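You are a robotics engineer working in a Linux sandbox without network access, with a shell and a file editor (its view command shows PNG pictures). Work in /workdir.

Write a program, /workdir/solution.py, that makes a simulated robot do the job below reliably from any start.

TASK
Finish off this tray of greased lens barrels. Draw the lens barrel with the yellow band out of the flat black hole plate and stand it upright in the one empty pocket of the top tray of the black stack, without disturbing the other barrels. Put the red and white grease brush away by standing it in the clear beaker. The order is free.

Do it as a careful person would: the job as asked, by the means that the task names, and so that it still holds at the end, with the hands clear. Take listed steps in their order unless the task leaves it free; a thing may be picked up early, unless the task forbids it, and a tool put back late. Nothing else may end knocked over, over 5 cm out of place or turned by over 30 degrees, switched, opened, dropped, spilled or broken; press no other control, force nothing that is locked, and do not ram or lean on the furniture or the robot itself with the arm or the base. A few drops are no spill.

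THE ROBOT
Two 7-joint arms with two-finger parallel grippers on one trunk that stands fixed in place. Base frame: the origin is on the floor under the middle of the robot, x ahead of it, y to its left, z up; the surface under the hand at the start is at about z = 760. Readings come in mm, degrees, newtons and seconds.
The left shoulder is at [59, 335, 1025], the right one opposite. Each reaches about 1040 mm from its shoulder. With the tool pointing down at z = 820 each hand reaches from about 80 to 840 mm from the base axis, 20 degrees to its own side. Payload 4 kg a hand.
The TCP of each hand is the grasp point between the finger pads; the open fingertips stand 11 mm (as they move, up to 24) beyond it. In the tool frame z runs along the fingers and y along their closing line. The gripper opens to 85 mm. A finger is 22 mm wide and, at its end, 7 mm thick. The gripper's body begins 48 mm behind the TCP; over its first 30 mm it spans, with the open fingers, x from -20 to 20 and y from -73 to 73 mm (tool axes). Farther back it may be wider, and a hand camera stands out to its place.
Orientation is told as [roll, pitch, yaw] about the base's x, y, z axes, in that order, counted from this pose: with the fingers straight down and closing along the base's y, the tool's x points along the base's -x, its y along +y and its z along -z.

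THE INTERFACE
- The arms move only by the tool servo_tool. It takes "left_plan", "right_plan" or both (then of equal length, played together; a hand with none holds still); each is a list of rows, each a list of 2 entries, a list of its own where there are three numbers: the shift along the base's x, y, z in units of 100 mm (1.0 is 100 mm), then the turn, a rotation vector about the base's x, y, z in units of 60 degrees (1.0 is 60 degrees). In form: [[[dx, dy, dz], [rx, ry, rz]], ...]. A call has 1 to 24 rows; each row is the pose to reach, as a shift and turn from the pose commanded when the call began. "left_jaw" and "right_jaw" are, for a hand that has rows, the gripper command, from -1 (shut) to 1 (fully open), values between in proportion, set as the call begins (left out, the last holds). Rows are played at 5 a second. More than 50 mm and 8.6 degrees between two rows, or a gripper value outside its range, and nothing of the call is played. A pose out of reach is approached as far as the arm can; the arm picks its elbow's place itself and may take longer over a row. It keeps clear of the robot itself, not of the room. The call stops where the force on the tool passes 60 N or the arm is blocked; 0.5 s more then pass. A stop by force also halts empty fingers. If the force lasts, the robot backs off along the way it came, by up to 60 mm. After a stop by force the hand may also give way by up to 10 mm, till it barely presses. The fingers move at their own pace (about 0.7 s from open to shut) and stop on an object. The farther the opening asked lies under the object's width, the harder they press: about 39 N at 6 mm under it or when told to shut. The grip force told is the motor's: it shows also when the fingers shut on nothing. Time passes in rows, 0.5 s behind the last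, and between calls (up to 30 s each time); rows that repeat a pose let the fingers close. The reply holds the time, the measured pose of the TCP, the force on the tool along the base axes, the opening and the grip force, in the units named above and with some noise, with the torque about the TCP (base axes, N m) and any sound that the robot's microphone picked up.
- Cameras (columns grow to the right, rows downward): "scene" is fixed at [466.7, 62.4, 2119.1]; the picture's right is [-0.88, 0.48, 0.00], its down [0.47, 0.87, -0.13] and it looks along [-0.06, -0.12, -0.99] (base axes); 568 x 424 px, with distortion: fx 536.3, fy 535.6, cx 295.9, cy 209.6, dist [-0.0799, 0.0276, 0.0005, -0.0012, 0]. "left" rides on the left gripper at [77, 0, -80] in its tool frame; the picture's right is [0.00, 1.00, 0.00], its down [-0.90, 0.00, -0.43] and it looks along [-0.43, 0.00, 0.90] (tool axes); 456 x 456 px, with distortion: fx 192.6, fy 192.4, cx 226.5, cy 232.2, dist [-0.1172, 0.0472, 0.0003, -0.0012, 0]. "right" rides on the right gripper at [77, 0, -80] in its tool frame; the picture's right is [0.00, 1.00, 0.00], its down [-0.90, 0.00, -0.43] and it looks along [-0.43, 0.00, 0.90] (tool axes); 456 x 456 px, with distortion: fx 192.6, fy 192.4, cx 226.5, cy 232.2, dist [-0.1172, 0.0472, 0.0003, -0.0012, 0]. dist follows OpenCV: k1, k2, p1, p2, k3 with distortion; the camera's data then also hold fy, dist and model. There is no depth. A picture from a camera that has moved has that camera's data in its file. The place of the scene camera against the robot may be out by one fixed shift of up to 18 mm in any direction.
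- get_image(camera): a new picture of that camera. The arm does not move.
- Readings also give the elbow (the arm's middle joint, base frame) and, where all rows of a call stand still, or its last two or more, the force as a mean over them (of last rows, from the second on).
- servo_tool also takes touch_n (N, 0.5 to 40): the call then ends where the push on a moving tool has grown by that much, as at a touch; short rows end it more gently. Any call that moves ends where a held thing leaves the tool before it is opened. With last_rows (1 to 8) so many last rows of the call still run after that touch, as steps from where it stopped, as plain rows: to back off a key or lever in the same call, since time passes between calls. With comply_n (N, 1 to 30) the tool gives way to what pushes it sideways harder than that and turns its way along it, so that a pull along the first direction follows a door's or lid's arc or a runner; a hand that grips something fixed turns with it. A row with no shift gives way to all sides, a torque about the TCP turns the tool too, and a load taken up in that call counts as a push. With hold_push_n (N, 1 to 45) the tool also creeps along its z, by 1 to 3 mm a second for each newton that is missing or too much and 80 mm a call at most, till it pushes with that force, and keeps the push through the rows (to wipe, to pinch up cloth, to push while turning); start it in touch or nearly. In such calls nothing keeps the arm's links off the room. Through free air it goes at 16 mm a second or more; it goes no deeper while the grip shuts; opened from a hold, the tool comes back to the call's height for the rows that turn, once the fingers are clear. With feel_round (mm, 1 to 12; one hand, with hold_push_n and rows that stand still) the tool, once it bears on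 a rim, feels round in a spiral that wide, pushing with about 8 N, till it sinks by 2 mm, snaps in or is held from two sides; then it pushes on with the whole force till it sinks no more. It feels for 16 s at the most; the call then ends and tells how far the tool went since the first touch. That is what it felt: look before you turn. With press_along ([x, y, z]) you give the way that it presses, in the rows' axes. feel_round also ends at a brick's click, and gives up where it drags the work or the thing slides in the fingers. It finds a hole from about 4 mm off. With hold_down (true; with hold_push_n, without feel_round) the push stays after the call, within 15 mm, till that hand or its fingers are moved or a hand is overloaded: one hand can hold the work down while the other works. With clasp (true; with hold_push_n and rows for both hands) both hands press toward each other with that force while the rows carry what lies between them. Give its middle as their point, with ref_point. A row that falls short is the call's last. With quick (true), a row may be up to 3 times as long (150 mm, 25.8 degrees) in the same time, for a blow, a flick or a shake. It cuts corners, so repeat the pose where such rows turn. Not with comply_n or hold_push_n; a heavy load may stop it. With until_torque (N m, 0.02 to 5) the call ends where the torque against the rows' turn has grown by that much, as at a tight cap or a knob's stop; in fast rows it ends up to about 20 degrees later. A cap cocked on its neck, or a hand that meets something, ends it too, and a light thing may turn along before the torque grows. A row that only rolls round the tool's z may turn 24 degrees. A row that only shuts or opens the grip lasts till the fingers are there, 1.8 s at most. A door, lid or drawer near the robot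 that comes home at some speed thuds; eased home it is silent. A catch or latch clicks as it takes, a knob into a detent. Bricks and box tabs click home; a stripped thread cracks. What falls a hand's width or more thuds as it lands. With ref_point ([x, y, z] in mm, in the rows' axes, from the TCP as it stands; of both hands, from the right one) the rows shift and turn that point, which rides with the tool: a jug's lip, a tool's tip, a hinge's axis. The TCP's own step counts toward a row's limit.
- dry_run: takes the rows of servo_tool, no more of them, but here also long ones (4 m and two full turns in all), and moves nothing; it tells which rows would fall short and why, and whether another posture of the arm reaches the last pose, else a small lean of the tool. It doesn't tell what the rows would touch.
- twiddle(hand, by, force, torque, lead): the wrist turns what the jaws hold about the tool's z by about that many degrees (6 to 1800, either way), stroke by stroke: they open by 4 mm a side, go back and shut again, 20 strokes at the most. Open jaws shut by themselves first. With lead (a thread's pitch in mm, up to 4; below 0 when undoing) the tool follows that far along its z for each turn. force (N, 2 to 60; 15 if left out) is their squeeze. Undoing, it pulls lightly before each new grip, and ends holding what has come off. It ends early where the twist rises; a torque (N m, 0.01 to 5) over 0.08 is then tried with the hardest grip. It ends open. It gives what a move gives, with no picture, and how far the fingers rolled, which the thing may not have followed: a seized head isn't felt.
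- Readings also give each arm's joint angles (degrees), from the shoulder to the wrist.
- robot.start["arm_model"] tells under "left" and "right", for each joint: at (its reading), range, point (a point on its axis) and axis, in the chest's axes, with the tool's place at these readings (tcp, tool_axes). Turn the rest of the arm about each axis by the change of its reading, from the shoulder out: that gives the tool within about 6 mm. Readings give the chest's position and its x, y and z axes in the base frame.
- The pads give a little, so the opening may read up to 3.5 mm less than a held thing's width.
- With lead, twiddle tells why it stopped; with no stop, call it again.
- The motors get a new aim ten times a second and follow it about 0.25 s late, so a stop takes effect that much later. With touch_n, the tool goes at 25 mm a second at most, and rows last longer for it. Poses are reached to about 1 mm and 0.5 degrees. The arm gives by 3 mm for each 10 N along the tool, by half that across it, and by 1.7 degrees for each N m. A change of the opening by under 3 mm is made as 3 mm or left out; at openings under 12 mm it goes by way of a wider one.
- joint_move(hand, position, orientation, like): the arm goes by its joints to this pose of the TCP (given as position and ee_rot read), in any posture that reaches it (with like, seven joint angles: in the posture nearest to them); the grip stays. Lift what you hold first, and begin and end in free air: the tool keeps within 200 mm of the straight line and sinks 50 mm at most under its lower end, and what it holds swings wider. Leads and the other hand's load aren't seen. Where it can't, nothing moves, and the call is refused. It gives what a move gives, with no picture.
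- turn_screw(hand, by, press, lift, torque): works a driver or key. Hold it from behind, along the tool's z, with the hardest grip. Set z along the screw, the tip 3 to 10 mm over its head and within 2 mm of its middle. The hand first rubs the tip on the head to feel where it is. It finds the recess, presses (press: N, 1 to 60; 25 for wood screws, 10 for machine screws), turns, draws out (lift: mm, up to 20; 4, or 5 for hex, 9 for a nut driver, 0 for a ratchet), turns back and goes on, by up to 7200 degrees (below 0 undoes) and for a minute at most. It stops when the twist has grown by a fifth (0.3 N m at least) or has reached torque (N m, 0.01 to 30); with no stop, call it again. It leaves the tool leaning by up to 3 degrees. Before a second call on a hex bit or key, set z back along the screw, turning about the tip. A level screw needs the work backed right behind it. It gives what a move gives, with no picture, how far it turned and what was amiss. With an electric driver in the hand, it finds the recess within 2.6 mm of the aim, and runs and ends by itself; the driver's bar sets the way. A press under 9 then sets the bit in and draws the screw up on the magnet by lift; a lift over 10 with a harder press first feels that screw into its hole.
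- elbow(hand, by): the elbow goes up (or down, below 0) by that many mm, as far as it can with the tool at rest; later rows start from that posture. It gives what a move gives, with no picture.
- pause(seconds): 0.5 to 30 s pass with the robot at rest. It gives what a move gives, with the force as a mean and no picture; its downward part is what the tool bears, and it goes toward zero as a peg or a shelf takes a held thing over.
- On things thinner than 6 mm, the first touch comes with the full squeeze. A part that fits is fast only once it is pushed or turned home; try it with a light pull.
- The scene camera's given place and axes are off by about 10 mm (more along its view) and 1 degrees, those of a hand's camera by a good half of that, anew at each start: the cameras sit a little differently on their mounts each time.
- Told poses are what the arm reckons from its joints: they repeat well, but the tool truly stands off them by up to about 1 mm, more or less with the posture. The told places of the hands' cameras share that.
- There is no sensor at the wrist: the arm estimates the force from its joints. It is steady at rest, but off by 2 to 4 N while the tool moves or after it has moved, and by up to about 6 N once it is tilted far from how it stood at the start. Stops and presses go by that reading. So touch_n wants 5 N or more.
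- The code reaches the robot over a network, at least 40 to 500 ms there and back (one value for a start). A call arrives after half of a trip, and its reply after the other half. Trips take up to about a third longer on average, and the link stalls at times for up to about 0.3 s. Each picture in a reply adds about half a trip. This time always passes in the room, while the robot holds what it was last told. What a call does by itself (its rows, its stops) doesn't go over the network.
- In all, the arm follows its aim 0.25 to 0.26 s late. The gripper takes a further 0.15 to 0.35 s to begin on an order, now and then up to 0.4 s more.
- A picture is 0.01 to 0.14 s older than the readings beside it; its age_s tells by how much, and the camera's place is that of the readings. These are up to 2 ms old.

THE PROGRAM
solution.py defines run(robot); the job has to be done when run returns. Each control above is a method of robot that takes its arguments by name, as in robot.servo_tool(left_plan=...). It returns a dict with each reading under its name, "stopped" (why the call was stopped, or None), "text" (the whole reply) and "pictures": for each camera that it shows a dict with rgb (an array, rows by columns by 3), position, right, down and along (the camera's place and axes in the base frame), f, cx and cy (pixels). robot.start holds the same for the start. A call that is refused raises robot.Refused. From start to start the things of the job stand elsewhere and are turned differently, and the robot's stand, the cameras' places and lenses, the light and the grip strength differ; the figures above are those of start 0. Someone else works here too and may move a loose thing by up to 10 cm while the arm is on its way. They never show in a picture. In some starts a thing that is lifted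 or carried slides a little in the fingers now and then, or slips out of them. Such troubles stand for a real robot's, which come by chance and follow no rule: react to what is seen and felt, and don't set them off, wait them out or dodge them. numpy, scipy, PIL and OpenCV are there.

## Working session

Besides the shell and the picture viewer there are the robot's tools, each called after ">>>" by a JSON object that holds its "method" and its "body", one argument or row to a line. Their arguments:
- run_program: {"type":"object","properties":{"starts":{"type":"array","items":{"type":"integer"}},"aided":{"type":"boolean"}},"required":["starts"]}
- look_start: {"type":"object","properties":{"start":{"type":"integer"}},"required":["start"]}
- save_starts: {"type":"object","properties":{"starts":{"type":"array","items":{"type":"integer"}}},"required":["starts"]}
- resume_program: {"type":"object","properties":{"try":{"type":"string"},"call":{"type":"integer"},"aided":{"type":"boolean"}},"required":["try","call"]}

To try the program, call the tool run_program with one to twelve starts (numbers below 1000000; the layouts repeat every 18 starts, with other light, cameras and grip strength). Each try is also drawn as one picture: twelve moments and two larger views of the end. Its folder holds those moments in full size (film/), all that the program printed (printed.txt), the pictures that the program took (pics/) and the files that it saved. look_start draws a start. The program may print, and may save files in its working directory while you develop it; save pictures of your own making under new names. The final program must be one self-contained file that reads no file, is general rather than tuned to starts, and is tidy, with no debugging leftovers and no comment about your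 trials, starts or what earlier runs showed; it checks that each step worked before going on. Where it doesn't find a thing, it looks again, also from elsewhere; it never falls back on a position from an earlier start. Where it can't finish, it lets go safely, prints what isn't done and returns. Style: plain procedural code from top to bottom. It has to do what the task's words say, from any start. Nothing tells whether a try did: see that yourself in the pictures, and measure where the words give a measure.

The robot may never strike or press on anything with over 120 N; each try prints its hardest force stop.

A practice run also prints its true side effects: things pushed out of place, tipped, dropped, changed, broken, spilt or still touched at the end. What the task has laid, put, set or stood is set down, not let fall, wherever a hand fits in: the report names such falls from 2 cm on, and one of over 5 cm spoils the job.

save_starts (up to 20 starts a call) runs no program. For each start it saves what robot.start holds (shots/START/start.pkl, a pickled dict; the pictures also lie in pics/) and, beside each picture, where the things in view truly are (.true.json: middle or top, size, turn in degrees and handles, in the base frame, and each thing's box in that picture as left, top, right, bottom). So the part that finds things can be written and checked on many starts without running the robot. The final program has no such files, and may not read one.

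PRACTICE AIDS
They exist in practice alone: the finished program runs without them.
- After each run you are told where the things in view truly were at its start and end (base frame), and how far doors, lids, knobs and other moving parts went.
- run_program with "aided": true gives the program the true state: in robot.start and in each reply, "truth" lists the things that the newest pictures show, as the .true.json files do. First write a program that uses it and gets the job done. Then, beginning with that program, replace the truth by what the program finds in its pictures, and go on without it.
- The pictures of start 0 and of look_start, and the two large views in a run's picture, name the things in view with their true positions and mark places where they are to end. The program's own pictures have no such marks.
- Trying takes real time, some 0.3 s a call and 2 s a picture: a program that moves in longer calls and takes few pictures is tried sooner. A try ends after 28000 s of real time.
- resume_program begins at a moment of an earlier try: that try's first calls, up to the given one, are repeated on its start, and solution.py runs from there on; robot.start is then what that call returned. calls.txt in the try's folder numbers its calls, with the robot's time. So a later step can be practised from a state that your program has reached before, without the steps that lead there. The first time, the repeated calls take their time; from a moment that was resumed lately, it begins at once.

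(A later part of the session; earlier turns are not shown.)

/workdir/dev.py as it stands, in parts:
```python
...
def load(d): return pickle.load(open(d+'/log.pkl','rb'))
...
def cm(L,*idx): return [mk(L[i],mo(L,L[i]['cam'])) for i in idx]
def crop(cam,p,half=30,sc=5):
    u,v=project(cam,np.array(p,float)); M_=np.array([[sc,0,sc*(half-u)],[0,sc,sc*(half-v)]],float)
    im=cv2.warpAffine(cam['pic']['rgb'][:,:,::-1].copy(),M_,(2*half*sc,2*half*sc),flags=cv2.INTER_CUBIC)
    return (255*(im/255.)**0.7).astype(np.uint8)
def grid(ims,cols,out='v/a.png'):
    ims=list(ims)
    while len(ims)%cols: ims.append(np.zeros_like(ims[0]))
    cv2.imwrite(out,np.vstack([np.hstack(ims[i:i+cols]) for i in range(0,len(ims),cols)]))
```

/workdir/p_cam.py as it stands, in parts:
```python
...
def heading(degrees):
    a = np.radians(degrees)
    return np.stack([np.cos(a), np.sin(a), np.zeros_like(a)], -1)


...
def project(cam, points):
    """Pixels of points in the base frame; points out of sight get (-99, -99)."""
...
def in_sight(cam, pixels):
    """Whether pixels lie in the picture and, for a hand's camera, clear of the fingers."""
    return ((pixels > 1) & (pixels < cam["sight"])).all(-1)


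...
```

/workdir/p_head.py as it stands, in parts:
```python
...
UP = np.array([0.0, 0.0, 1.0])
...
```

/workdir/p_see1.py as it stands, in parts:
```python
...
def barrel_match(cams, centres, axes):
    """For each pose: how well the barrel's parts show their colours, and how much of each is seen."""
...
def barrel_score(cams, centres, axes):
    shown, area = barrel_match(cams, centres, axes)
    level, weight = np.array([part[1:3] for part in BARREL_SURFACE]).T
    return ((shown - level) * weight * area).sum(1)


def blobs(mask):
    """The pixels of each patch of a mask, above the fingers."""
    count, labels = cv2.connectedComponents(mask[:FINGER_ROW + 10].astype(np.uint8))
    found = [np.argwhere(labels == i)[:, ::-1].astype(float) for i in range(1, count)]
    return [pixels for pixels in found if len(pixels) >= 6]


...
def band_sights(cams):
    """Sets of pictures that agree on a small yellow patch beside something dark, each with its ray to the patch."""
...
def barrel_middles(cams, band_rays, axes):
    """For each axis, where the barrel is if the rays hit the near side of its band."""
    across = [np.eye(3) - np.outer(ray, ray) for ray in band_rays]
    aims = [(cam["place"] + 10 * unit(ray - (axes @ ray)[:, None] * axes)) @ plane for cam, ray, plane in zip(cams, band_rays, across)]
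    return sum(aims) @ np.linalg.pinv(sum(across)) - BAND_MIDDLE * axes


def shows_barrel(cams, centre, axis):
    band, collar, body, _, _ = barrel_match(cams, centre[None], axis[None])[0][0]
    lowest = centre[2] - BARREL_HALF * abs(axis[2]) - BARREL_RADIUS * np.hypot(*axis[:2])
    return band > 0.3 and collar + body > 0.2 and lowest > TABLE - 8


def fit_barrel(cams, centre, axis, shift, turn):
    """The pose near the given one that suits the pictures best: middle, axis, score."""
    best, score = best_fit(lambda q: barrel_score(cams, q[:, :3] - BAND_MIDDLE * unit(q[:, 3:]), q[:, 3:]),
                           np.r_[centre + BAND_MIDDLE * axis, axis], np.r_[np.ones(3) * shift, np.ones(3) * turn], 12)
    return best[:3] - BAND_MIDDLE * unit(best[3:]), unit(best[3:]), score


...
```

>>> {"method": "run_program", "body": {
  "starts": [1201,1202,1203,1204,1205,1206,1207,1208,1209,1210],
  "aided": true
}}

```text
start 1201: the program ran to its end; ended at 231 s after 192 calls; force stops 0; side effects: none; picture: runs/033_start1201/film.png
truly, at the start (base frame, mm): sample lens barrel middle [534.0, -6.0, 790.0], turned -90.0 degrees; front right pocket top [538.0, 117.0, 854.0], turned -77.0 degrees; grease brush middle [484.0, -261.0, 764.0], turned 65.0 degrees; beaker top [800.0, -220.0, 764.0], turned -90.0 degrees; lens barrel middle [528.0, 161.0, 872.0], turned -90.0 degrees; lens barrel middle [518.0, 205.0, 872.0], turned -90.0 degrees; lens barrel middle [508.0, 249.0, 872.0], turned -90.0 degrees; lens barrel middle [573.0, 172.0, 872.0], turned -90.0 degrees; lens barrel middle [583.0, 128.0, 872.0], turned -90.0 degrees; lens barrel middle [563.0, 215.0, 872.0], turned -90.0 degrees; lens barrel middle [553.0, 259.0, 872.0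], turned -90.0 degrees; lens barrel middle [618.0, 182.0, 872.0], turned -90.0 degrees; lens barrel middle [628.0, 138.0, 872.0], turned -90.0 degrees; lens barrel middle [608.0, 226.0, 872.0], turned -90.0 degrees; top blister tray middle [612.0, 203.0, 862.0], turned -77.0 degrees; lens barrel middle [598.0, 270.0, 872.0], turned -90.0 degrees
truly, at the end (base frame, mm): sample lens barrel middle [538.0, 117.0, 872.0], turned 56.0 degrees; front right pocket top [538.0, 117.0, 854.0], turned -77.0 degrees; grease brush middle [484.0, -261.0, 764.0], turned 65.0 degrees; beaker top [800.0, -220.0, 764.0], turned -90.0 degrees; lens barrel middle [508.0, 249.0, 872.0], turned -90.0 degrees; lens barrel middle [553.0, 259.0, 872.0], turned -90.0 degrees; lens barrel middle [598.0, 270.0, 872.0], turned -90.0 degrees; lens barrel middle [518.0, 205.0, 872.0], turned -90.0 degrees; lens barrel middle [563.0, 215.0, 872.0], turned -90.0 degrees; black mesh dust cover middle [512.0, -421.0, 794.0], its own corners [[447.0, -378.0, 762.0], [408.0, -476.0, 763.0], [606.0, -520.0, 765.0], [604.0, -328.0, 762.0]], 65% lying open; greased lens barrel middle [642.0, 280.0, 872.0], turned -136.0 degrees; lens barrel middle [608.0, 226.0, 872.0], turned -90.0 degrees; lens barrel middle [528.0, 161.0, 872.0], turned -90.0 degrees; lens barrel middle [573.0, 172.0, 872.0], turned -90.0 degrees; greased lens barrel middle [652.0, 236.0, 872.0], turned -128.0 degrees; greased lens barrel middle [687.0, 290.0, 872.0], turned 154.0 degrees
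42 true [534.  -6. 790.] 0 err [-1. -1. -0.] tilt 4 ([45.0, 0.0], None, 0, [538.0, 116.0, 872.0], 45, 40.0, 940)
57 drop at [536.  75. 940.] -> [434. -36. 784.] 37.0 90
57 ['carry_barrel'] emulated: the held thing left the tool
78 true [434. -36. 784.] 90 err [-0. -2.  1.] tilt 90 ([125.0, 5.0], 90, 5, [434.0, 10.0, 784.0], 105, 40.0, 841)
123 true [434.  12. 784.] 90 err [-1. -1. -0.] tilt 90 ([107.0, -25.0], 0, 65, [449.0, -53.0, 790.0], 150, 40.0, 854)
178 true [450. -54. 790.] 0 err [-1. -1.  1.] tilt 9 ([105.0, 0.0], None, 0, [538.0, 117.0, 872.0], 135, 40.0, 940)
219 [] left short
t 230 pics 57 takes 4/0 pokes 3

start 1202: the program ran to its end; ended at 127 s after 88 calls; force stops 0; side effects: sample was dropped, not set down; picture: runs/033_start1202/film.png
truly, at the start (base frame, mm): sample lens barrel middle [434.0, 94.0, 790.0], turned -90.0 degrees; front right pocket top [438.0, 217.0, 854.0], turned -77.0 degrees; grease brush middle [384.0, -161.0, 764.0], turned 65.0 degrees; beaker top [751.0, -130.0, 764.0], turned -52.0 degrees; lens barrel middle [483.0, 228.0, 872.0], turned -90.0 degrees; lens barrel middle [428.0, 261.0, 872.0], turned -90.0 degrees; lens barrel middle [473.0, 272.0, 872.0], turned -90.0 degrees; lens barrel middle [528.0, 238.0, 872.0], turned -90.0 degrees; lens barrel middle [418.0, 305.0, 872.0], turned -90.0 degrees; lens barrel middle [518.0, 282.0, 872.0], turned -90.0 degrees; lens barrel middle [463.0, 315.0, 872.0], turned -90.0 degrees; greased lens barrel middle [572.0, 248.0, 872.0], turned -137.0 degrees; top blister tray middle [512.0, 303.0, 862.0], turned -77.0 degrees; lens barrel middle [508.0, 326.0, 872.0], turned -90.0 degrees; greased lens barrel middle [562.0, 292.0, 872.0], turned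 -8.0 degrees; lens barrel middle [408.0, 349.0, 872.0], turned -90.0 degrees
truly, at the end (base frame, mm): sample lens barrel middle [491.0, 169.0, 790.0], turned 78.0 degrees; front right pocket top [438.0, 217.0, 854.0], turned -77.0 degrees; grease brush middle [384.0, -161.0, 764.0], turned 65.0 degrees; beaker top [751.0, -130.0, 764.0], turned -52.0 degrees; lens barrel middle [453.0, 359.0, 872.0], turned -90.0 degrees; lens barrel middle [498.0, 370.0, 872.0], turned -90.0 degrees; lens barrel middle [408.0, 349.0, 872.0], turned -90.0 degrees; lens barrel middle [463.0, 315.0, 872.0], turned -90.0 degrees; lens barrel middle [508.0, 326.0, 872.0], turned -90.0 degrees; greased lens barrel middle [542.0, 380.0, 872.0], turned -136.0 degrees; lens barrel middle [418.0, 305.0, 872.0], turned -90.0 degrees; greased lens barrel middle [552.0, 336.0, 872.0], turned -128.0 degrees; lens barrel middle [473.0, 272.0, 872.0], turned -90.0 degrees; top blister tray middle [512.0, 303.0, 862.0], turned -77.0 degrees; lens barrel middle [518.0, 282.0, 872.0], turned -90.0 degrees; greased lens barrel middle [587.0, 390.0, 872.0], turned 154.0 degrees
truly, parts that move: loupe case lid turns from 0 (shut) to 100 (open) degrees: -0 at the start, -0 to -0 on the way, -0 at the end
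36 true [434.  94. 790.] 0 err [ 0. -0.  0.] tilt 2 ([45.0, 0.0], None, 0, [438.0, 218.0, 872.0], 45, 40.0, 940)
49 drop at [438. 218. 940.] -> [491. 169. 790.] 78.0 180
49 ['carry_barrel'] emulated: the held thing left the tool
Not done: the barrel with the yellow band is not in the tray; it was not found.
116 [] left short
t 127 pics 38 takes 1/0 pokes 0

start 1203: the program ran to its end; ended at 219 s after 161 calls; force stops 0; side effects: none; picture: runs/033_start1203/film.png
truly, at the start (base frame, mm): sample lens barrel middle [484.0, 44.0, 790.0], turned -90.0 degrees; front right pocket top [488.0, 167.0, 854.0], turned -77.0 degrees; grease brush middle [434.0, -211.0, 764.0], turned 65.0 degrees; beaker top [750.0, -170.0, 764.0], turned -90.0 degrees; lens barrel middle [478.0, 211.0, 872.0], turned -90.0 degrees; lens barrel middle [468.0, 255.0, 872.0], turned -90.0 degrees; lens barrel middle [533.0, 178.0, 872.0], turned -90.0 degrees; lens barrel middle [523.0, 222.0, 872.0], turned -90.0 degrees; lens barrel middle [513.0, 266.0, 872.0], turned -90.0 degrees; lens barrel middle [458.0, 299.0, 872.0], turned -90.0 degrees; lens barrel middle [578.0, 188.0, 872.0], turned -90.0 degrees; lens barrel middle [568.0, 232.0, 872.0], turned -90.0 degrees; lens barrel middle [503.0, 309.0, 872.0], turned -90.0 degrees; lens barrel middle [558.0, 276.0, 872.0], turned -90.0 degrees; top blister tray middle [562.0, 254.0, 862.0], turned -77.0 degrees; lens barrel middle [548.0, 320.0, 872.0], turned -90.0 degrees
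truly, at the end (base frame, mm): sample lens barrel middle [487.0, 166.0, 872.0], turned -71.0 degrees; front right pocket top [488.0, 167.0, 854.0], turned -77.0 degrees; grease brush middle [434.0, -211.0, 764.0], turned 65.0 degrees; beaker top [750.0, -170.0, 764.0], turned -90.0 degrees; lens barrel middle [458.0, 299.0, 872.0], turned -90.0 degrees; lens barrel middle [503.0, 309.0, 872.0], turned -90.0 degrees; lens barrel middle [548.0, 320.0, 872.0], turned -90.0 degrees; lens barrel middle [468.0, 255.0, 872.0], turned -90.0 degrees; lens barrel middle [513.0, 266.0, 872.0], turned -90.0 degrees; greased lens barrel middle [592.0, 330.0, 872.0], turned -136.0 degrees; lens barrel middle [558.0, 276.0, 872.0], turned -90.0 degrees; greased lens barrel middle [602.0, 286.0, 872.0], turned -128.0 degrees; lens barrel middle [478.0, 211.0, 872.0], turned -90.0 degrees; lens barrel middle [523.0, 222.0, 872.0], turned -90.0 degrees; greased lens barrel middle [637.0, 340.0, 872.0], turned 154.0 degrees; top blister tray middle [562.0, 254.0, 862.0], turned -77.0 degrees
34 true [484.  44. 790.] 0 err [0. 0. 0.] tilt 9 ([45.0, 0.0], None, 0, [488.0, 168.0, 872.0], 45, 40.0, 940)
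48 drop at [488. 169. 940.] -> [516.  66. 787.] 25.0 101
48 ['carry_barrel'] emulated: the held thing left the tool
66 true [516.  66. 787.] 101 err [-3. 13. -2.] tilt 78 ([102.0, -25.0], 0, 53, [401.0, 15.0, 790.0], 90, 40.0, 857)
105 true [401.  17. 790.] 180 err [ 1. -0. -1.] tilt 174 ([45.0, -35.0], 90, 55, [386.0, 129.0, 784.0], 105, 40.0, 859)
146 true [384. 130. 784.] 90 err [ 0.  0. -0.] tilt 90 ([107.0, -25.0], 0, 65, [384.0, 82.0, 790.0], 105, 40.0, 854)
184 true [384.  81. 790.] 0 err [ 1.  0. -0.] tilt 2 ([45.0, 0.0], None, 0, [489.0, 169.0, 872.0], 60, 40.0, 940)
t 219 pics 54 takes 5/0 pokes 4

start 1204: the program ran to its end; ended at 97 s after 72 calls; force stops 0; side effects: none; picture: runs/033_start1204/film.png
truly, at the start (base frame, mm): sample lens barrel middle [484.0, 44.0, 790.0], turned -90.0 degrees; front right pocket top [488.0, 167.0, 854.0], turned -77.0 degrees; grease brush middle [434.0, -211.0, 764.0], turned 65.0 degrees; beaker top [763.0, -129.0, 764.0], turned -65.0 degrees; lens barrel middle [478.0, 211.0, 872.0], turned -90.0 degrees; lens barrel middle [468.0, 255.0, 872.0], turned -90.0 degrees; lens barrel middle [523.0, 222.0, 872.0], turned -90.0 degrees; lens barrel middle [533.0, 178.0, 872.0], turned -90.0 degrees; lens barrel middle [458.0, 299.0, 872.0], turned -90.0 degrees; lens barrel middle [513.0, 265.0, 872.0], turned -90.0 degrees; lens barrel middle [503.0, 309.0, 872.0], turned -90.0 degrees; lens barrel middle [568.0, 232.0, 872.0], turned -90.0 degrees; lens barrel middle [578.0, 188.0, 872.0], turned -90.0 degrees; lens barrel middle [558.0, 276.0, 872.0], turned -90.0 degrees; top blister tray middle [562.0, 253.0, 862.0], turned -77.0 degrees; folded white wipe middle [407.0, -141.0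, 765.0], its own corners [[411.0, -79.0, 761.0], [404.0, -79.0, 762.0], [400.0, -81.0, 763.0], [411.0, -83.0, 764.0]], 28% lying open
truly, at the end (base frame, mm): sample lens barrel middle [488.0, 167.0, 872.0], turned -102.0 degrees; front right pocket top [488.0, 167.0, 854.0], turned -77.0 degrees; grease brush middle [434.0, -211.0, 764.0], turned 65.0 degrees; beaker top [763.0, -129.0, 764.0], turned -65.0 degrees; lens barrel middle [458.0, 299.0, 872.0], turned -90.0 degrees; lens barrel middle [503.0, 309.0, 872.0], turned -90.0 degrees; lens barrel middle [548.0, 320.0, 872.0], turned -90.0 degrees; lens barrel middle [468.0, 255.0, 872.0], turned -90.0 degrees; lens barrel middle [513.0, 265.0, 872.0], turned -90.0 degrees; greased lens barrel middle [592.0, 330.0, 872.0], turned -136.0 degrees; lens barrel middle [558.0, 276.0, 872.0], turned -90.0 degrees; greased lens barrel middle [602.0, 286.0, 872.0], turned -128.0 degrees; lens barrel middle [478.0, 211.0, 872.0], turned -90.0 degrees; lens barrel middle [523.0, 222.0, 872.0], turned -90.0 degrees; greased lens barrel middle [637.0, 340.0, 872.0], turned 155.0 degrees; top blister tray middle [562.0, 253.0, 862.0], turned -77.0 degrees
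34 true [484.  44. 790.] 0 err [-0. -0.  1.] tilt 7 ([45.0, 0.0], None, 0, [488.0, 168.0, 872.0], 45, 40.0, 940)
46 drop at [484.  86. 940.] -> [491.  46. 794.] -93.0 0
46 ['carry_barrel'] emulated: the held thing left the tool
65 true [491.  46. 794.] 0 err [0. 0. 1.] tilt 2 ([45.0, 0.0], None, 0, [488.0, 168.0, 872.0], 45, 40.0, 940)
t 97 pics 27 takes 2/0 pokes 1

start 1205: the program ran to its end; ended at 100 s after 72 calls; force stops 0; side effects: sample was dropped, not set down; picture: runs/033_start1205/film.png
truly, at the start (base frame, mm): sample lens barrel middle [484.0, 94.0, 790.0], turned -90.0 degrees; front right pocket top [488.0, 217.0, 854.0], turned -77.0 degrees; grease brush middle [434.0, -161.0, 764.0], turned 65.0 degrees; beaker top [750.0, -120.0, 764.0], turned -90.0 degrees; lens barrel middle [478.0, 261.0, 872.0], turned -90.0 degrees; lens barrel middle [533.0, 228.0, 872.0], turned -90.0 degrees; lens barrel middle [523.0, 272.0, 872.0], turned -90.0 degrees; lens barrel middle [468.0, 305.0, 872.0], turned -90.0 degrees; lens barrel middle [578.0, 238.0, 872.0], turned -90.0 degrees; lens barrel middle [513.0, 315.0, 872.0], turned -90.0 degrees; lens barrel middle [568.0, 282.0, 872.0], turned -90.0 degrees; lens barrel middle [458.0, 349.0, 872.0], turned -90.0 degrees; top blister tray middle [562.0, 303.0, 862.0], turned -77.0 degrees; lens barrel middle [558.0, 326.0, 872.0], turned -90.0 degrees; greased lens barrel middle [622.0, 248.0, 872.0], turned -137.0 degrees; lens barrel middle [503.0, 359.0, 872.0], turned -90.0 degrees
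truly, at the end (base frame, mm): sample lens barrel middle [489.0, 217.0, 872.0], turned -84.0 degrees; front right pocket top [488.0, 217.0, 854.0], turned -77.0 degrees; grease brush middle [434.0, -161.0, 764.0], turned 65.0 degrees; beaker top [750.0, -120.0, 764.0], turned -90.0 degrees; lens barrel middle [458.0, 349.0, 872.0], turned -90.0 degrees; lens barrel middle [503.0, 359.0, 872.0], turned -90.0 degrees; lens barrel middle [468.0, 305.0, 872.0], turned -90.0 degrees; lens barrel middle [548.0, 370.0, 872.0], turned -90.0 degrees; lens barrel middle [513.0, 315.0, 872.0], turned -90.0 degrees; lens barrel middle [558.0, 326.0, 872.0], turned -90.0 degrees; lens barrel middle [478.0, 261.0, 872.0], turned -90.0 degrees; greased lens barrel middle [592.0, 380.0, 872.0], turned -136.0 degrees; lens barrel middle [523.0, 272.0, 872.0], turned -90.0 degrees; top blister tray middle [562.0, 303.0, 862.0], turned -77.0 degrees; greased lens barrel middle [602.0, 336.0, 872.0], turned -128.0 degrees; lens barrel middle [568.0, 282.0, 872.0], turned -90.0 degrees
36 true [484.  94. 790.] 0 err [ 0.  0. -1.] tilt 7 ([45.0, 0.0], None, 0, [489.0, 218.0, 872.0], 60, 40.0, 940)
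49 drop at [489. 217. 939.] -> [500. 174. 790.] -85.0 0
49 ['carry_barrel'] emulated: the held thing left the tool
69 true [500. 174. 790.] 0 err [ 1.  0. -1.] tilt 1 ([105.0, -15.0], None, -15, [489.0, 218.0, 872.0], 105, 40.0, 940)
t 100 pics 27 takes 2/0 pokes 1

start 1206: the program ran to its end; ended at 362 s after 367 calls; force stops 0; side effects: none; picture: runs/033_start1206/film.png
truly, at the start (base frame, mm): sample lens barrel middle [434.0, 44.0, 790.0], turned -90.0 degrees; front right pocket top [438.0, 167.0, 854.0], turned -77.0 degrees; grease brush middle [384.0, -211.0, 764.0], turned 65.0 degrees; beaker top [700.0, -170.0, 764.0], turned -90.0 degrees; black mesh dust cover middle [412.0, -371.0, 794.0], its own corners [[347.0, -328.0, 762.0], [308.0, -426.0, 763.0], [506.0, -470.0, 765.0], [504.0, -278.0, 762.0]], 65% lying open; lens barrel middle [428.0, 211.0, 872.0], turned -90.0 degrees; lens barrel middle [418.0, 255.0, 872.0], turned -90.0 degrees; lens barrel middle [483.0, 178.0, 872.0], turned -90.0 degrees; lens barrel middle [473.0, 222.0, 872.0], turned -90.0 degrees; lens barrel middle [408.0, 299.0, 872.0], turned -90.0 degrees; lens barrel middle [463.0, 265.0, 872.0], turned -90.0 degrees; grease dish middle [477.0, -186.0, 773.0], turned -90.0 degrees; white wrapping paper middle [497.0, -180.0, 768.0], its own corners [[460.0, -48.0, 788.0], [362.0, -227.0, 760.0], [532.0, -310.0, 772.0], [625.0, -141.0, 781.0]], 96% lying open; lens barrel middle [528.0, 188.0, 872.0], turned -90.0 degrees; lens barrel middle [518.0, 232.0, 872.0], turned -90.0 degrees; lens barrel middle [453.0, 309.0, 872.0], turned -90.0 degrees
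truly, at the end (base frame, mm): sample lens barrel middle [439.0, 168.0, 872.0], turned -37.0 degrees; front right pocket top [438.0, 167.0, 854.0], turned -77.0 degrees; grease brush middle [384.0, -211.0, 764.0], turned 65.0 degrees; beaker top [700.0, -170.0, 764.0], turned -90.0 degrees; lens barrel middle [453.0, 309.0, 872.0], turned -90.0 degrees; lens barrel middle [498.0, 320.0, 872.0], turned -90.0 degrees; lens barrel middle [408.0, 299.0, 872.0], turned -90.0 degrees; greased lens barrel middle [542.0, 330.0, 872.0], turned -136.0 degrees; lens barrel middle [463.0, 265.0, 872.0], turned -90.0 degrees; lens barrel middle [508.0, 276.0, 872.0], turned -90.0 degrees; lens barrel middle [418.0, 255.0, 872.0], turned -90.0 degrees; greased lens barrel middle [587.0, 340.0, 872.0], turned 154.0 degrees; greased lens barrel middle [552.0, 286.0, 872.0], turned -128.0 degrees; top blister tray middle [512.0, 253.0, 862.0], turned -77.0 degrees; lens barrel middle [473.0, 222.0, 872.0], turned -90.0 degrees; greased lens barrel middle [597.0, 296.0, 872.0], turned -67.0 degrees
38 true [434.  44. 790.] 0 err [ 0.  1. -0.] tilt 3 ([45.0, 0.0], None, 0, [439.0, 169.0, 872.0], 45, 40.0, 940)
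52 drop at [437. 127. 940.] -> [428.  19. 787.] 30.0 101
52 ['carry_barrel'] emulated: the held thing left the tool
72 true [428.  19. 787.] 101 err [ 1. -1. -1.] tilt 90 ([107.0, 5.0], 90, 5, [349.0, 18.0, 784.0], 135, 40.0, 842)
116 true [346.  22. 784.] 90 err [ 1.  0. -0.] tilt 90 ([135.0, 5.0], 90, 5, [331.0, 118.0, 784.0], 105, 40.0, 840)
161 true [331. 120. 784.] 90 err [ 1.  0. -2.] tilt 90 ([106.0, 5.0], 90, 5, [348.0, 24.0, 784.0], 135, 40.0, 840)
199 true [348.  24. 784.] 90 err [ 1.  0. -0.] tilt 90 ([135.0, 5.0], 90, 5, [333.0, 88.0, 784.0], 135, 40.0, 840)
245 true [333.  88. 784.] 90 err [ 1.  0. -1.] tilt 90 ([136.0, 5.0], 90, 5, [350.0, 24.0, 784.0], 135, 40.0, 840)
282 true [349.  26. 784.] 90 err [ 0.  0. -1.] tilt 90 ([136.0, -35.0], 0, 55, [381.0, -22.0, 790.0], 105, 40.0, 857)
324 true [382. -22. 790.] 0 err [ 0.  1. -0.] tilt 2 ([45.0, 0.0], None, 0, [439.0, 168.0, 872.0], 45, 40.0, 940)
t 362 pics 81 takes 8/0 pokes 7

start 1207: the program ran to its end; ended at 158 s after 106 calls; force stops 0; side effects: none; picture: runs/033_start1207/film.png
truly, at the start (base frame, mm): sample lens barrel middle [484.0, 44.0, 790.0], turned -90.0 degrees; front right pocket top [488.0, 167.0, 854.0], turned -77.0 degrees; grease brush middle [434.0, -211.0, 764.0], turned 65.0 degrees; beaker top [750.0, -170.0, 764.0], turned -90.0 degrees; lens barrel middle [478.0, 211.0, 872.0], turned -90.0 degrees; lens barrel middle [468.0, 255.0, 872.0], turned -90.0 degrees; lens barrel middle [533.0, 178.0, 872.0], turned -90.0 degrees; lens barrel middle [523.0, 222.0, 872.0], turned -90.0 degrees; lens barrel middle [513.0, 266.0, 872.0], turned -90.0 degrees; lens barrel middle [458.0, 299.0, 872.0], turned -90.0 degrees; lens barrel middle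 [578.0, 188.0, 872.0], turned -90.0 degrees; lens barrel middle [568.0, 232.0, 872.0], turned -90.0 degrees; lens barrel middle [503.0, 309.0, 872.0], turned -90.0 degrees; black mesh dust cover middle [462.0, -371.0, 794.0], its own corners [[397.0, -328.0, 762.0], [358.0, -426.0, 763.0], [556.0, -469.0, 765.0], [554.0, -278.0, 762.0]], 65% lying open; lens barrel middle [558.0, 276.0, 872.0], turned -90.0 degrees; top blister tray middle [562.0, 254.0, 862.0], turned -77.0 degrees
truly, at the end (base frame, mm): sample lens barrel middle [488.0, 168.0, 872.0], turned -102.0 degrees; front right pocket top [488.0, 168.0, 854.0], turned -77.0 degrees; grease brush middle [434.0, -211.0, 764.0], turned 65.0 degrees; beaker top [750.0, -170.0, 764.0], turned -90.0 degrees; lens barrel middle [458.0, 300.0, 872.0], turned -90.0 degrees; lens barrel middle [503.0, 310.0, 872.0], turned -90.0 degrees; lens barrel middle [548.0, 320.0, 872.0], turned -90.0 degrees; lens barrel middle [468.0, 256.0, 872.0], turned -90.0 degrees; lens barrel middle [513.0, 266.0, 872.0], turned -90.0 degrees; greased lens barrel middle [592.0, 330.0, 872.0], turned -136.0 degrees; lens barrel middle [558.0, 276.0, 872.0], turned -90.0 degrees; lens barrel middle [478.0, 212.0, 872.0], turned -90.0 degrees; greased lens barrel middle [602.0, 286.0, 872.0], turned -128.0 degrees; lens barrel middle [523.0, 222.0, 872.0], turned -90.0 degrees; top blister tray middle [562.0, 254.0, 862.0], turned -77.0 degrees; greased lens barrel middle [637.0, 340.0, 872.0], turned 154.0 degrees
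40 true [484.  44. 790.] 0 err [ 1.  1. -0.] tilt 12 ([45.0, 0.0], None, 0, [489.0, 169.0, 872.0], 60, 40.0, 940)
54 drop at [490. 170. 940.] -> [486.  59. 788.] 178.0 90
54 ['carry_barrel'] emulated: the held thing left the tool
75 true [486.  59. 788.] 90 err [ 1.  0. -1.] tilt 90 ([87.0, -35.0], 0, 55, [407.0, 11.0, 790.0], 90, 40.0, 857)
120 true [407.   9. 790.] 0 err [ 2.  0. -1.] tilt 3 ([45.0, 0.0], None, 0, [490.0, 170.0, 872.0], 45, 40.0, 940)
t 158 pics 36 takes 3/0 pokes 2

start 1208: the program ran to its end; ended at 103 s after 64 calls; force stops 0; side effects: none; picture: runs/033_start1208/film.png
truly, at the start (base frame, mm): sample lens barrel middle [484.0, -56.0, 790.0], turned -90.0 degrees; front right pocket top [488.0, 67.0, 854.0], turned -77.0 degrees; grease brush middle [434.0, -311.0, 764.0], turned 65.0 degrees; beaker top [750.0, -270.0, 764.0], turned -90.0 degrees; lens barrel middle [533.0, 78.0, 872.0], turned -90.0 degrees; lens barrel middle [578.0, 88.0, 872.0], turned -90.0 degrees; lens barrel middle [523.0, 122.0, 872.0], turned -90.0 degrees; lens barrel middle [568.0, 132.0, 872.0], turned -90.0 degrees; lens barrel middle [478.0, 111.0, 872.0], turned -90.0 degrees; greased lens barrel middle [622.0, 98.0, 872.0], turned -137.0 degrees; lens barrel middle [513.0, 165.0, 872.0], turned -90.0 degrees; greased lens barrel middle [612.0, 142.0, 872.0], turned -8.0 degrees; lens barrel middle [558.0, 176.0, 872.0], turned -90.0 degrees; top blister tray middle [562.0, 153.0, 862.0], turned -77.0 degrees; lens barrel middle [468.0, 155.0, 872.0], turned -90.0 degrees; greased lens barrel middle [667.0, 108.0, 872.0], turned 8.0 degrees
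truly, at the end (base frame, mm): sample lens barrel middle [488.0, 68.0, 872.0], turned -63.0 degrees; front right pocket top [488.0, 67.0, 854.0], turned -77.0 degrees; grease brush middle [434.0, -311.0, 764.0], turned 65.0 degrees; beaker top [750.0, -270.0, 764.0], turned -90.0 degrees; lens barrel middle [503.0, 209.0, 872.0], turned -90.0 degrees; lens barrel middle [458.0, 199.0, 872.0], turned -90.0 degrees; lens barrel middle [548.0, 220.0, 872.0], turned -90.0 degrees; black mesh dust cover middle [462.0, -471.0, 794.0], its own corners [[397.0, -428.0, 762.0], [358.0, -526.0, 763.0], [556.0, -570.0, 765.0], [554.0, -378.0, 762.0]], 65% lying open; greased lens barrel middle [592.0, 230.0, 872.0], turned -136.0 degrees; lens barrel middle [513.0, 165.0, 872.0], turned -90.0 degrees; lens barrel middle [468.0, 155.0, 872.0], turned -90.0 degrees; greased lens barrel middle [637.0, 240.0, 872.0], turned 154.0 degrees; lens barrel middle [558.0, 176.0, 872.0], turned -90.0 degrees; greased lens barrel middle [602.0, 186.0, 872.0], turned -128.0 degrees; grease dish middle [527.0, -286.0, 773.0], turned -90.0 degrees; top blister tray middle [562.0, 153.0, 862.0], turned -77.0 degrees
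46 true [484. -56. 790.] 0 err [-0.  1.  0.] tilt 5 ([45.0, 0.0], None, 0, [488.0, 69.0, 872.0], 60, 40.0, 940)
60 drop at [487.  70. 940.] -> [480.  37. 890.] -76.0 0
60 ['carry_barrel'] emulated: the held thing left the tool
70 true [480.  37. 890.] 0 err [0. 1. 1.] tilt 1 ([45.0, 0.0], None, 0, [488.0, 69.0, 872.0], 60, 40.0, 940)
t 103 pics 23 takes 2/0 pokes 1

start 1209: the program ran to its end; ended at 103 s after 72 calls; force stops 0; side effects: sample was dropped, not set down; picture: runs/033_start1209/film.png
truly, at the start (base frame, mm): sample lens barrel middle [484.0, 44.0, 790.0], turned -90.0 degrees; front right pocket top [488.0, 167.0, 854.0], turned -77.0 degrees; grease brush middle [434.0, -211.0, 764.0], turned 65.0 degrees; beaker top [803.0, -165.0, 764.0], turned 170.0 degrees; folded white wipe middle [407.0, -141.0, 765.0], its own corners [[411.0, -79.0, 761.0], [404.0, -79.0, 762.0], [400.0, -81.0, 763.0], [411.0, -83.0, 764.0]], 28% lying open; lens barrel middle [478.0, 211.0, 872.0], turned -90.0 degrees; grease dish middle [527.0, -186.0, 773.0], turned -90.0 degrees; lens barrel middle [468.0, 255.0, 872.0], turned -90.0 degrees; lens barrel middle [533.0, 178.0, 872.0], turned -90.0 degrees; white wrapping paper middle [547.0, -180.0, 768.0], its own corners [[510.0, -48.0, 788.0], [412.0, -227.0, 760.0], [582.0, -310.0, 772.0], [675.0, -141.0, 781.0]], 96% lying open; lens barrel middle [523.0, 222.0, 872.0], turned -90.0 degrees; black mesh dust cover middle [462.0, -371.0, 794.0], its own corners [[397.0, -328.0, 762.0], [358.0, -426.0, 763.0], [556.0, -470.0, 765.0], [554.0, -278.0, 762.0]], 65% lying open; lens barrel middle [458.0, 299.0, 872.0], turned -90.0 degrees; lens barrel middle [513.0, 265.0, 872.0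], turned -90.0 degrees; lens barrel middle [578.0, 188.0, 872.0], turned -90.0 degrees; lens barrel middle [434.0, 78.0, 790.0], turned -150.0 degrees
truly, at the end (base frame, mm): sample lens barrel middle [489.0, 167.0, 872.0], turned -90.0 degrees; front right pocket top [488.0, 167.0, 854.0], turned -77.0 degrees; grease brush middle [434.0, -211.0, 764.0], turned 65.0 degrees; beaker top [803.0, -165.0, 764.0], turned 170.0 degrees; lens barrel middle [458.0, 299.0, 872.0], turned -90.0 degrees; lens barrel middle [503.0, 309.0, 872.0], turned -90.0 degrees; lens barrel middle [548.0, 320.0, 872.0], turned -90.0 degrees; lens barrel middle [468.0, 255.0, 872.0], turned -90.0 degrees; lens barrel middle [513.0, 265.0, 872.0], turned -90.0 degrees; greased lens barrel middle [592.0, 330.0, 872.0], turned -136.0 degrees; lens barrel middle [558.0, 276.0, 872.0], turned -90.0 degrees; greased lens barrel middle [602.0, 286.0, 872.0], turned -128.0 degrees; lens barrel middle [478.0, 211.0, 872.0], turned -90.0 degrees; lens barrel middle [523.0, 222.0, 872.0], turned -90.0 degrees; greased lens barrel middle [637.0, 340.0, 872.0], turned 155.0 degrees; top blister tray middle [562.0, 253.0, 862.0], turned -77.0 degrees
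truly, parts that move: loupe case lid turns from 0 (shut) to 100 (open) degrees: -0 at the start, -0 to -0 on the way, -0 at the end
38 true [484.  44. 790.] 0 err [-0.  0.  1.] tilt 3 ([45.0, 0.0], None, 0, [488.0, 168.0, 872.0], 45, 40.0, 940)
53 drop at [488. 168. 939.] -> [484. 118. 790.] -91.0 0
53 ['carry_barrel'] emulated: the held thing left the tool
73 true [484. 118. 790.] 0 err [-1.  1.  1.] tilt 1 ([105.0, -15.0], None, -15, [488.0, 168.0, 872.0], 105, 40.0, 940)
t 103 pics 27 takes 2/0 pokes 1

start 1210: the program ran to its end; ended at 187 s after 133 calls; force stops 0; side effects: none; picture: runs/033_start1210/film.png
truly, at the start (base frame, mm): sample lens barrel middle [534.0, 44.0, 790.0], turned -90.0 degrees; front right pocket top [538.0, 167.0, 854.0], turned -77.0 degrees; grease brush middle [484.0, -211.0, 764.0], turned 65.0 degrees; beaker top [801.0, -131.0, 764.0], turned 103.0 degrees; lens barrel middle [528.0, 211.0, 872.0], turned -90.0 degrees; lens barrel middle [518.0, 255.0, 872.0], turned -90.0 degrees; lens barrel middle [583.0, 178.0, 872.0], turned -90.0 degrees; lens barrel middle [573.0, 222.0, 872.0], turned -90.0 degrees; lens barrel middle [508.0, 299.0, 872.0], turned -90.0 degrees; lens barrel middle [563.0, 265.0, 872.0], turned -90.0 degrees; lens barrel middle [628.0, 188.0, 872.0], turned -90.0 degrees; lens barrel middle [553.0, 309.0, 872.0], turned -90.0 degrees; lens barrel middle [618.0, 232.0, 872.0], turned -90.0 degrees; lens barrel middle [484.0, 78.0, 790.0], turned -150.0 degrees; lens barrel middle [608.0, 276.0, 872.0], turned -90.0 degrees; top blister tray middle [612.0, 253.0, 862.0], turned -77.0 degrees
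truly, at the end (base frame, mm): sample lens barrel middle [537.0, 167.0, 872.0], turned -109.0 degrees; front right pocket top [538.0, 167.0, 854.0], turned -77.0 degrees; grease brush middle [484.0, -211.0, 764.0], turned 65.0 degrees; beaker top [801.0, -131.0, 764.0], turned 103.0 degrees; lens barrel middle [508.0, 299.0, 872.0], turned -90.0 degrees; lens barrel middle [553.0, 309.0, 872.0], turned -90.0 degrees; lens barrel middle [518.0, 255.0, 872.0], turned -90.0 degrees; lens barrel middle [598.0, 320.0, 872.0], turned -90.0 degrees; lens barrel middle [563.0, 265.0, 872.0], turned -90.0 degrees; lens barrel middle [608.0, 276.0, 872.0], turned -90.0 degrees; greased lens barrel middle [642.0, 330.0, 872.0], turned -136.0 degrees; lens barrel middle [528.0, 211.0, 872.0], turned -90.0 degrees; lens barrel middle [573.0, 222.0, 872.0], turned -90.0 degrees; black mesh dust cover middle [512.0, -371.0, 794.0], its own corners [[447.0, -328.0, 762.0], [408.0, -426.0, 763.0], [606.0, -470.0, 765.0], [604.0, -278.0, 762.0]], 65% lying open; clear tray cover middle [519.0, -609.0, 858.0], turned -100.0 degrees; top blister tray middle [612.0, 253.0, 862.0], turned -77.0 degrees
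36 true [534.  44. 790.] 0 err [-1.  1.  0.] tilt 8 ([45.0, 0.0], None, 0, [538.0, 169.0, 872.0], 45, 40.0, 940)
51 drop at [536. 127. 940.] -> [566.  25. 788.] -154.0 89
51 ['carry_barrel'] emulated: the held thing left the tool
71 true [566.  25. 788.] 89 err [-0.  1.  1.] tilt 90 ([115.0, 5.0], 90, 5, [454.0, 26.0, 784.0], 150, 40.0, 845)
109 true [454.  25. 784.] 90 err [ 0. -0.  0.] tilt 90 ([150.0, -25.0], 0, 65, [438.0, 121.0, 790.0], 105, 40.0, 854)
151 true [438. 120. 790.] 0 err [-0.  1. -1.] tilt 2 ([45.0, 0.0], None, 0, [538.0, 169.0, 872.0], 45, 40.0, 940)
t 187 pics 45 takes 4/0 pokes 3
```

```bash
cd /workdir; awk '/> take_barrel/{c++} c==2' runs/033_start1205/log.txt | sed -n 6,22p | cut -c1-150; echo; awk '/> take_barrel/{c++} c==2' runs/033_start1206/log.txt | grep dry | cut -c1-170 | sed 's/^ *[0-9.]* *//' | sort | uniq -c | sort -rn | head -8; cat > t_v.py <<'PY'
from dev import *
L=load('runs/033_start1202'); p=np.array([491,169,790.])
ims=[]
for i in range(13,len(L)):
    c=cm(L,i)[0]
    if L[i]['cam']=='left' and in_sight(c,project(c,p)):
        im=crop(c,p,25,4); cv2.putText(im,str(i),(3,16),0,0.6,(255,255,255),2); ims.append(im)
grid(ims[:18],6)
PY
python3 t_v.py
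```

```text
  76.6    l 12 [503.2 163.5 817.6] [  0.  -15.  104.8] gap 39.9 0.0 F [ 1.4 -0.6 -0.5] [ 21  45 -10  88  21  60  33]  
  78.1    l 1 [503.2 163.4 817.8] [  0.  -15.  104.8] gap 23.7 32.2 F [ 1.5 -0.4 -0.1] [ 21  44 -10  88  21  60  33]  
  78.1  = take_barrel  True cpu 0.05
  78.1 > carry_barrel
  79.9    l 6 [492.4 206.4 942.3] [  0.  -15.  104.9] gap 23.7 31.9 F [ 1.9 -1.5  0. ] [ 16  32 -12  86  18  74  41]  
  79.9       T sample lens barrel [489.0, 217.0, 915.0] -85.0 0
  79.9    pic 22 left carry_barrel
  79.9  = measure_ring (872.0, 'light') [[489.5, 214.25, 872.0], 0.92] cpu 0.00
  79.9 > lower_barrel
  83.4    l 13 [493.1 206.6 899.6] [  0.1 -15.1 105.3] gap 23.7 31.7 F [ 0.5 -0.6  4.9] [ 16  35 -11  89  19  68  39]  
  83.4       T sample lens barrel [489.0, 217.0, 872.0] -84.0 0
  85.2    l 1 [493.1 206.7 899.7] [  0.  -15.  105.3] gap 33.6 0.0 F [ 1.3 -0.8  0.3] [ 16  35 -12  89  19  68  39]  
  86.2    l 2 [496.1 195.9 938.5] [  0.  -15.  105.3] gap 33.6 0.1 F [ 0.6 -1.7 -1.3] [ 17  33 -12  85  18  74  40]  
  86.2  = lower_barrel  True cpu 0.01
  86.2  = carry_barrel  True cpu 0.03
  86.2 > let_go
  86.2  = let_go  None cpu 0.00

      4 dry left hand would fall short: row 4, 5, 6 (row 4: joint 6 at its end (1 is at the shoulder); short by 74.0 mm and 46.0 degrees; no clear posture reaches the l
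      4 dry left hand would fall short: row 4, 5, 6 (row 4: joint 6 at its end (1 is at the shoulder); short by 62.0 mm and 37.0 degrees; no clear posture reaches the l
      2 dry left hand would fall short: row 7, 8, 9 (row 7: joint 4 at its end (1 is at the shoulder); short by 44.0 mm and 27.0 degrees; no clear posture reaches the l
      2 dry left hand would fall short: row 7, 8, 9 (row 7: joint 4 at its end (1 is at the shoulder); short by 43.0 mm and 33.0 degrees; no clear posture reaches the l
      2 dry left hand would fall short: row 7, 8, 9 (row 7: joint 4 at its end (1 is at the shoulder); short by 33.0 mm and 24.0 degrees; no clear posture reaches the l
      2 dry left hand would fall short: row 4, 5 (row 4: joint 6 at its end (1 is at the shoulder); short by 42.0 mm and 23.0 degrees; another posture of the arm reache
      2 dry left hand would fall short: row 1, 2 (row 1: joint 6 at its end (1 is at the shoulder); short by 123.0 mm and 14.0 degrees; another posture of the arm reach
      1 dry left hand would fall short: row 7, 8, 9 (row 7: joint 4 at its end (1 is at the shoulder); short by 59.0 mm and 35.0 degrees; no clear posture reaches the l
```

View /workdir/v/a.png

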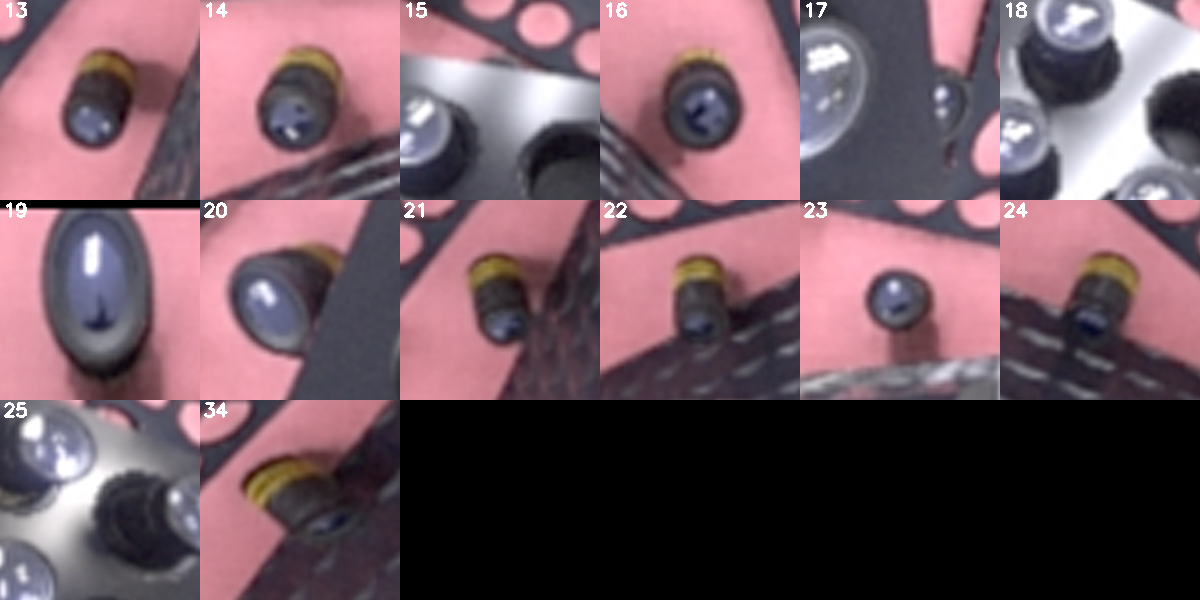

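```bash
cd /workdir && cat > t_nf.py <<'PY'
from dev import *
L=load('runs/033_start1202'); p=np.array([491,169,790.])
for idx in [(13,14,15,16),(21,22,23,24)]:
    cams=cm(L,*idx); print(idx)
    for c in cams:
        px=project(c,p-7*UP); bs=[b for b in blobs(cv2.blur(c['yellow'],(2,2))>0.5) if np.linalg.norm(b.mean(0)-px)<20]
        bd=cv2.dilate(c['dark'],np.ones((7,7)))>0.15
        u,v=px.astype(int)
        print(' ',px,[(len(b),round(bd[tuple(b.T[::-1].astype(int))].mean(),2)) for b in bs], c['yellow'][v-12:v+12,u-12:u+12].max().round(2), barrel_match([c],p[None],-UP[None])[0].round(2).tolist())
    axes=np.vstack([UP,-UP,heading(np.arange(0,360,30))])
    for seeing,br in band_sights(cams):
        cs=barrel_middles(seeing,br,axes)
        for k in {0,1,*np.argsort(-barrel_score(seeing,cs,axes))[:3]}:
            ce,ax,sc=fit_barrel(seeing,cs[k],axes[k],3.5,0.2); print('   ',len(seeing),k,cs[k],ce,ax,'%.2f'%sc,shows_barrel(seeing,ce,ax))
    print('true',fit_barrel(cams,p,-UP,1,0.02))
PY
python3 t_nf.py; cat t_fb.py t_sets.py
```

```text
(13, 14, 15, 16)
  [180.4 190.2] [(33, np.float64(1.0))] 1.0 [[0.46, 0.11, 0.59, 0.0, 0.79]]
  [183.7 155.2] [(43, np.float64(1.0))] 1.0 [[0.53, 0.0, 0.48, 0.0, 0.68]]
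  [211.6 158. ] [] 0.0 [[0.0, 0.0, 0.0, 0.0, 1.0]]
  [239.  131.8] [(13, np.float64(1.0))] 0.83 [[0.2, 0.02, 0.41, 0.0, 0.52]]
    3 0 [490.7 166.5 778. ] [490.6 169.7 781.4] [-0.  -0.1  1. ] 0.03 True
    3 1 [490.7 166.5 792. ] [491.  169.8 789.3] [ 0.   0.1 -1. ] 0.35 True
    3 10 [497.4 171.2 755.4] [498.7 170.6 771.6] [-0.2 -0.1 -1. ] -0.14 False
true (array([491.2, 169.6, 789.4]), array([ 0. ,  0.1, -1. ]), np.float64(0.24190551243308137))
(21, 22, 23, 24)
  [267.7 221.4] [(51, np.float64(1.0))] 1.0 [[0.7, 0.06, 0.63, 0.0, 0.45]]
  [227.7 231.8] [(49, np.float64(0.73))] 1.0 [[0.72, 0.04, 0.54, 0.0, 0.23]]
  [195.5 248.1] [] 0.0 [[0.0, 0.14, 0.38, 0.0, 0.91]]
  [171.5 206.9] [(57, np.float64(0.95))] 1.0 [[0.75, 0.01, 0.55, 0.0, 0.19]]
    3 0 [490.8 168.3 776.9] [491.8 169.6 779. ] [-0.1 -0.1  1. ] -0.23 True
    3 1 [490.8 168.3 790.9] [491.  170.1 788.9] [ 0.  0. -1.] 0.31 True
    3 11 [491.2 169.7 770.5] [490.6 172.2 781.3] [-0.  -0.6 -0.8] 0.01 True
true (array([490.7, 169.6, 789.6]), array([ 0.1,  0. , -1. ]), np.float64(0.3594126038222245))
from dev import *
np.set_printoptions(precision=2)
if len(sys.argv)>1: exec(open(sys.argv[1]).read())
S=[s for s in pickle.load(open('sets.pkl','rb')) if s['kind']=='find_barrel']
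last=None; errs=[]
for s in S:
    if s['run']!=last: L=load(s['run']); last=s['run']
    cams=[camera(L[i]['pic'],s['mount']) for i in s['idx']]
    p,yaw,tilt=s['true']; tilt=float(tilt) if tilt!='None' else 0
    vis=sum(bool(in_sight(c,project(c,p))) for c in cams)
    f=find_barrel(cams)
    if f is None:
        if vis>=2: print(s['run'][5:],s['idx'],'NONE',p,tilt,'vis',vis,'dist %.0f'%np.linalg.norm(cams[0]['place']-p))
        continue
    e=f[0]-p; t=np.degrees(np.arccos(np.clip(f[1][2],-1,1))); errs.append(np.r_[e,t-tilt])
    if np.linalg.norm(e)>4 or abs(t-tilt)>15: print(s['run'][5:],s['idx'],p,tilt,'err',e.round(),'tilt %.0f'%t,'vis',vis)
print(len(errs),np.median(np.abs(errs),0))
# collect the picture sets used for find_barrel / find_brush from all logged runs
import glob,pickle,re,os,numpy as np
out=[]
for d in sorted(glob.glob('runs/0*')):
    if not os.path.exists(d+'/log.txt') or not os.path.exists(d+'/log.pkl'): continue
    L=pickle.load(open(d+'/log.pkl','rb')); cur=[]; true={}
    for l in open(d+'/log.txt'):
        m=re.search(r' T (sample lens barrel|grease brush) \[(.*)\] (\S+) (\S+)',l)
        if m: true[m[1]]=(np.array(eval(m[2])),m[3],m[4])
        m=re.search(r'pic (\d+) (\w+) (\w*)',l)
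        if m and m[2]!='scene' and m[3] in('calibrate','seat_barrel','stand_brush'): cur.append(int(m[1]))
        elif m: cur=[]
        m=re.search(r'= (find_\w+)',l)
        if m and m[1]!='find_rings':
            if cur and m[1] in('find_barrel','find_brush'):
                h='left' if m[1]=='find_barrel' else 'right'
                cur=[i for i in cur if L[i]['cam']==h]
                mo=[e['state']['mount_'+h] for e in L if 'mount_'+h in e['state']]
                n='sample lens barrel' if h=='left' else 'grease brush'
                if mo and n in true: out.append(dict(kind=m[1],run=d,idx=cur,mount=mo[0],true=true[n]))
            cur=[]
pickle.dump(out,open('sets.pkl','wb')); print(len(out),sum(o['kind']=='find_barrel' for o in out))
```

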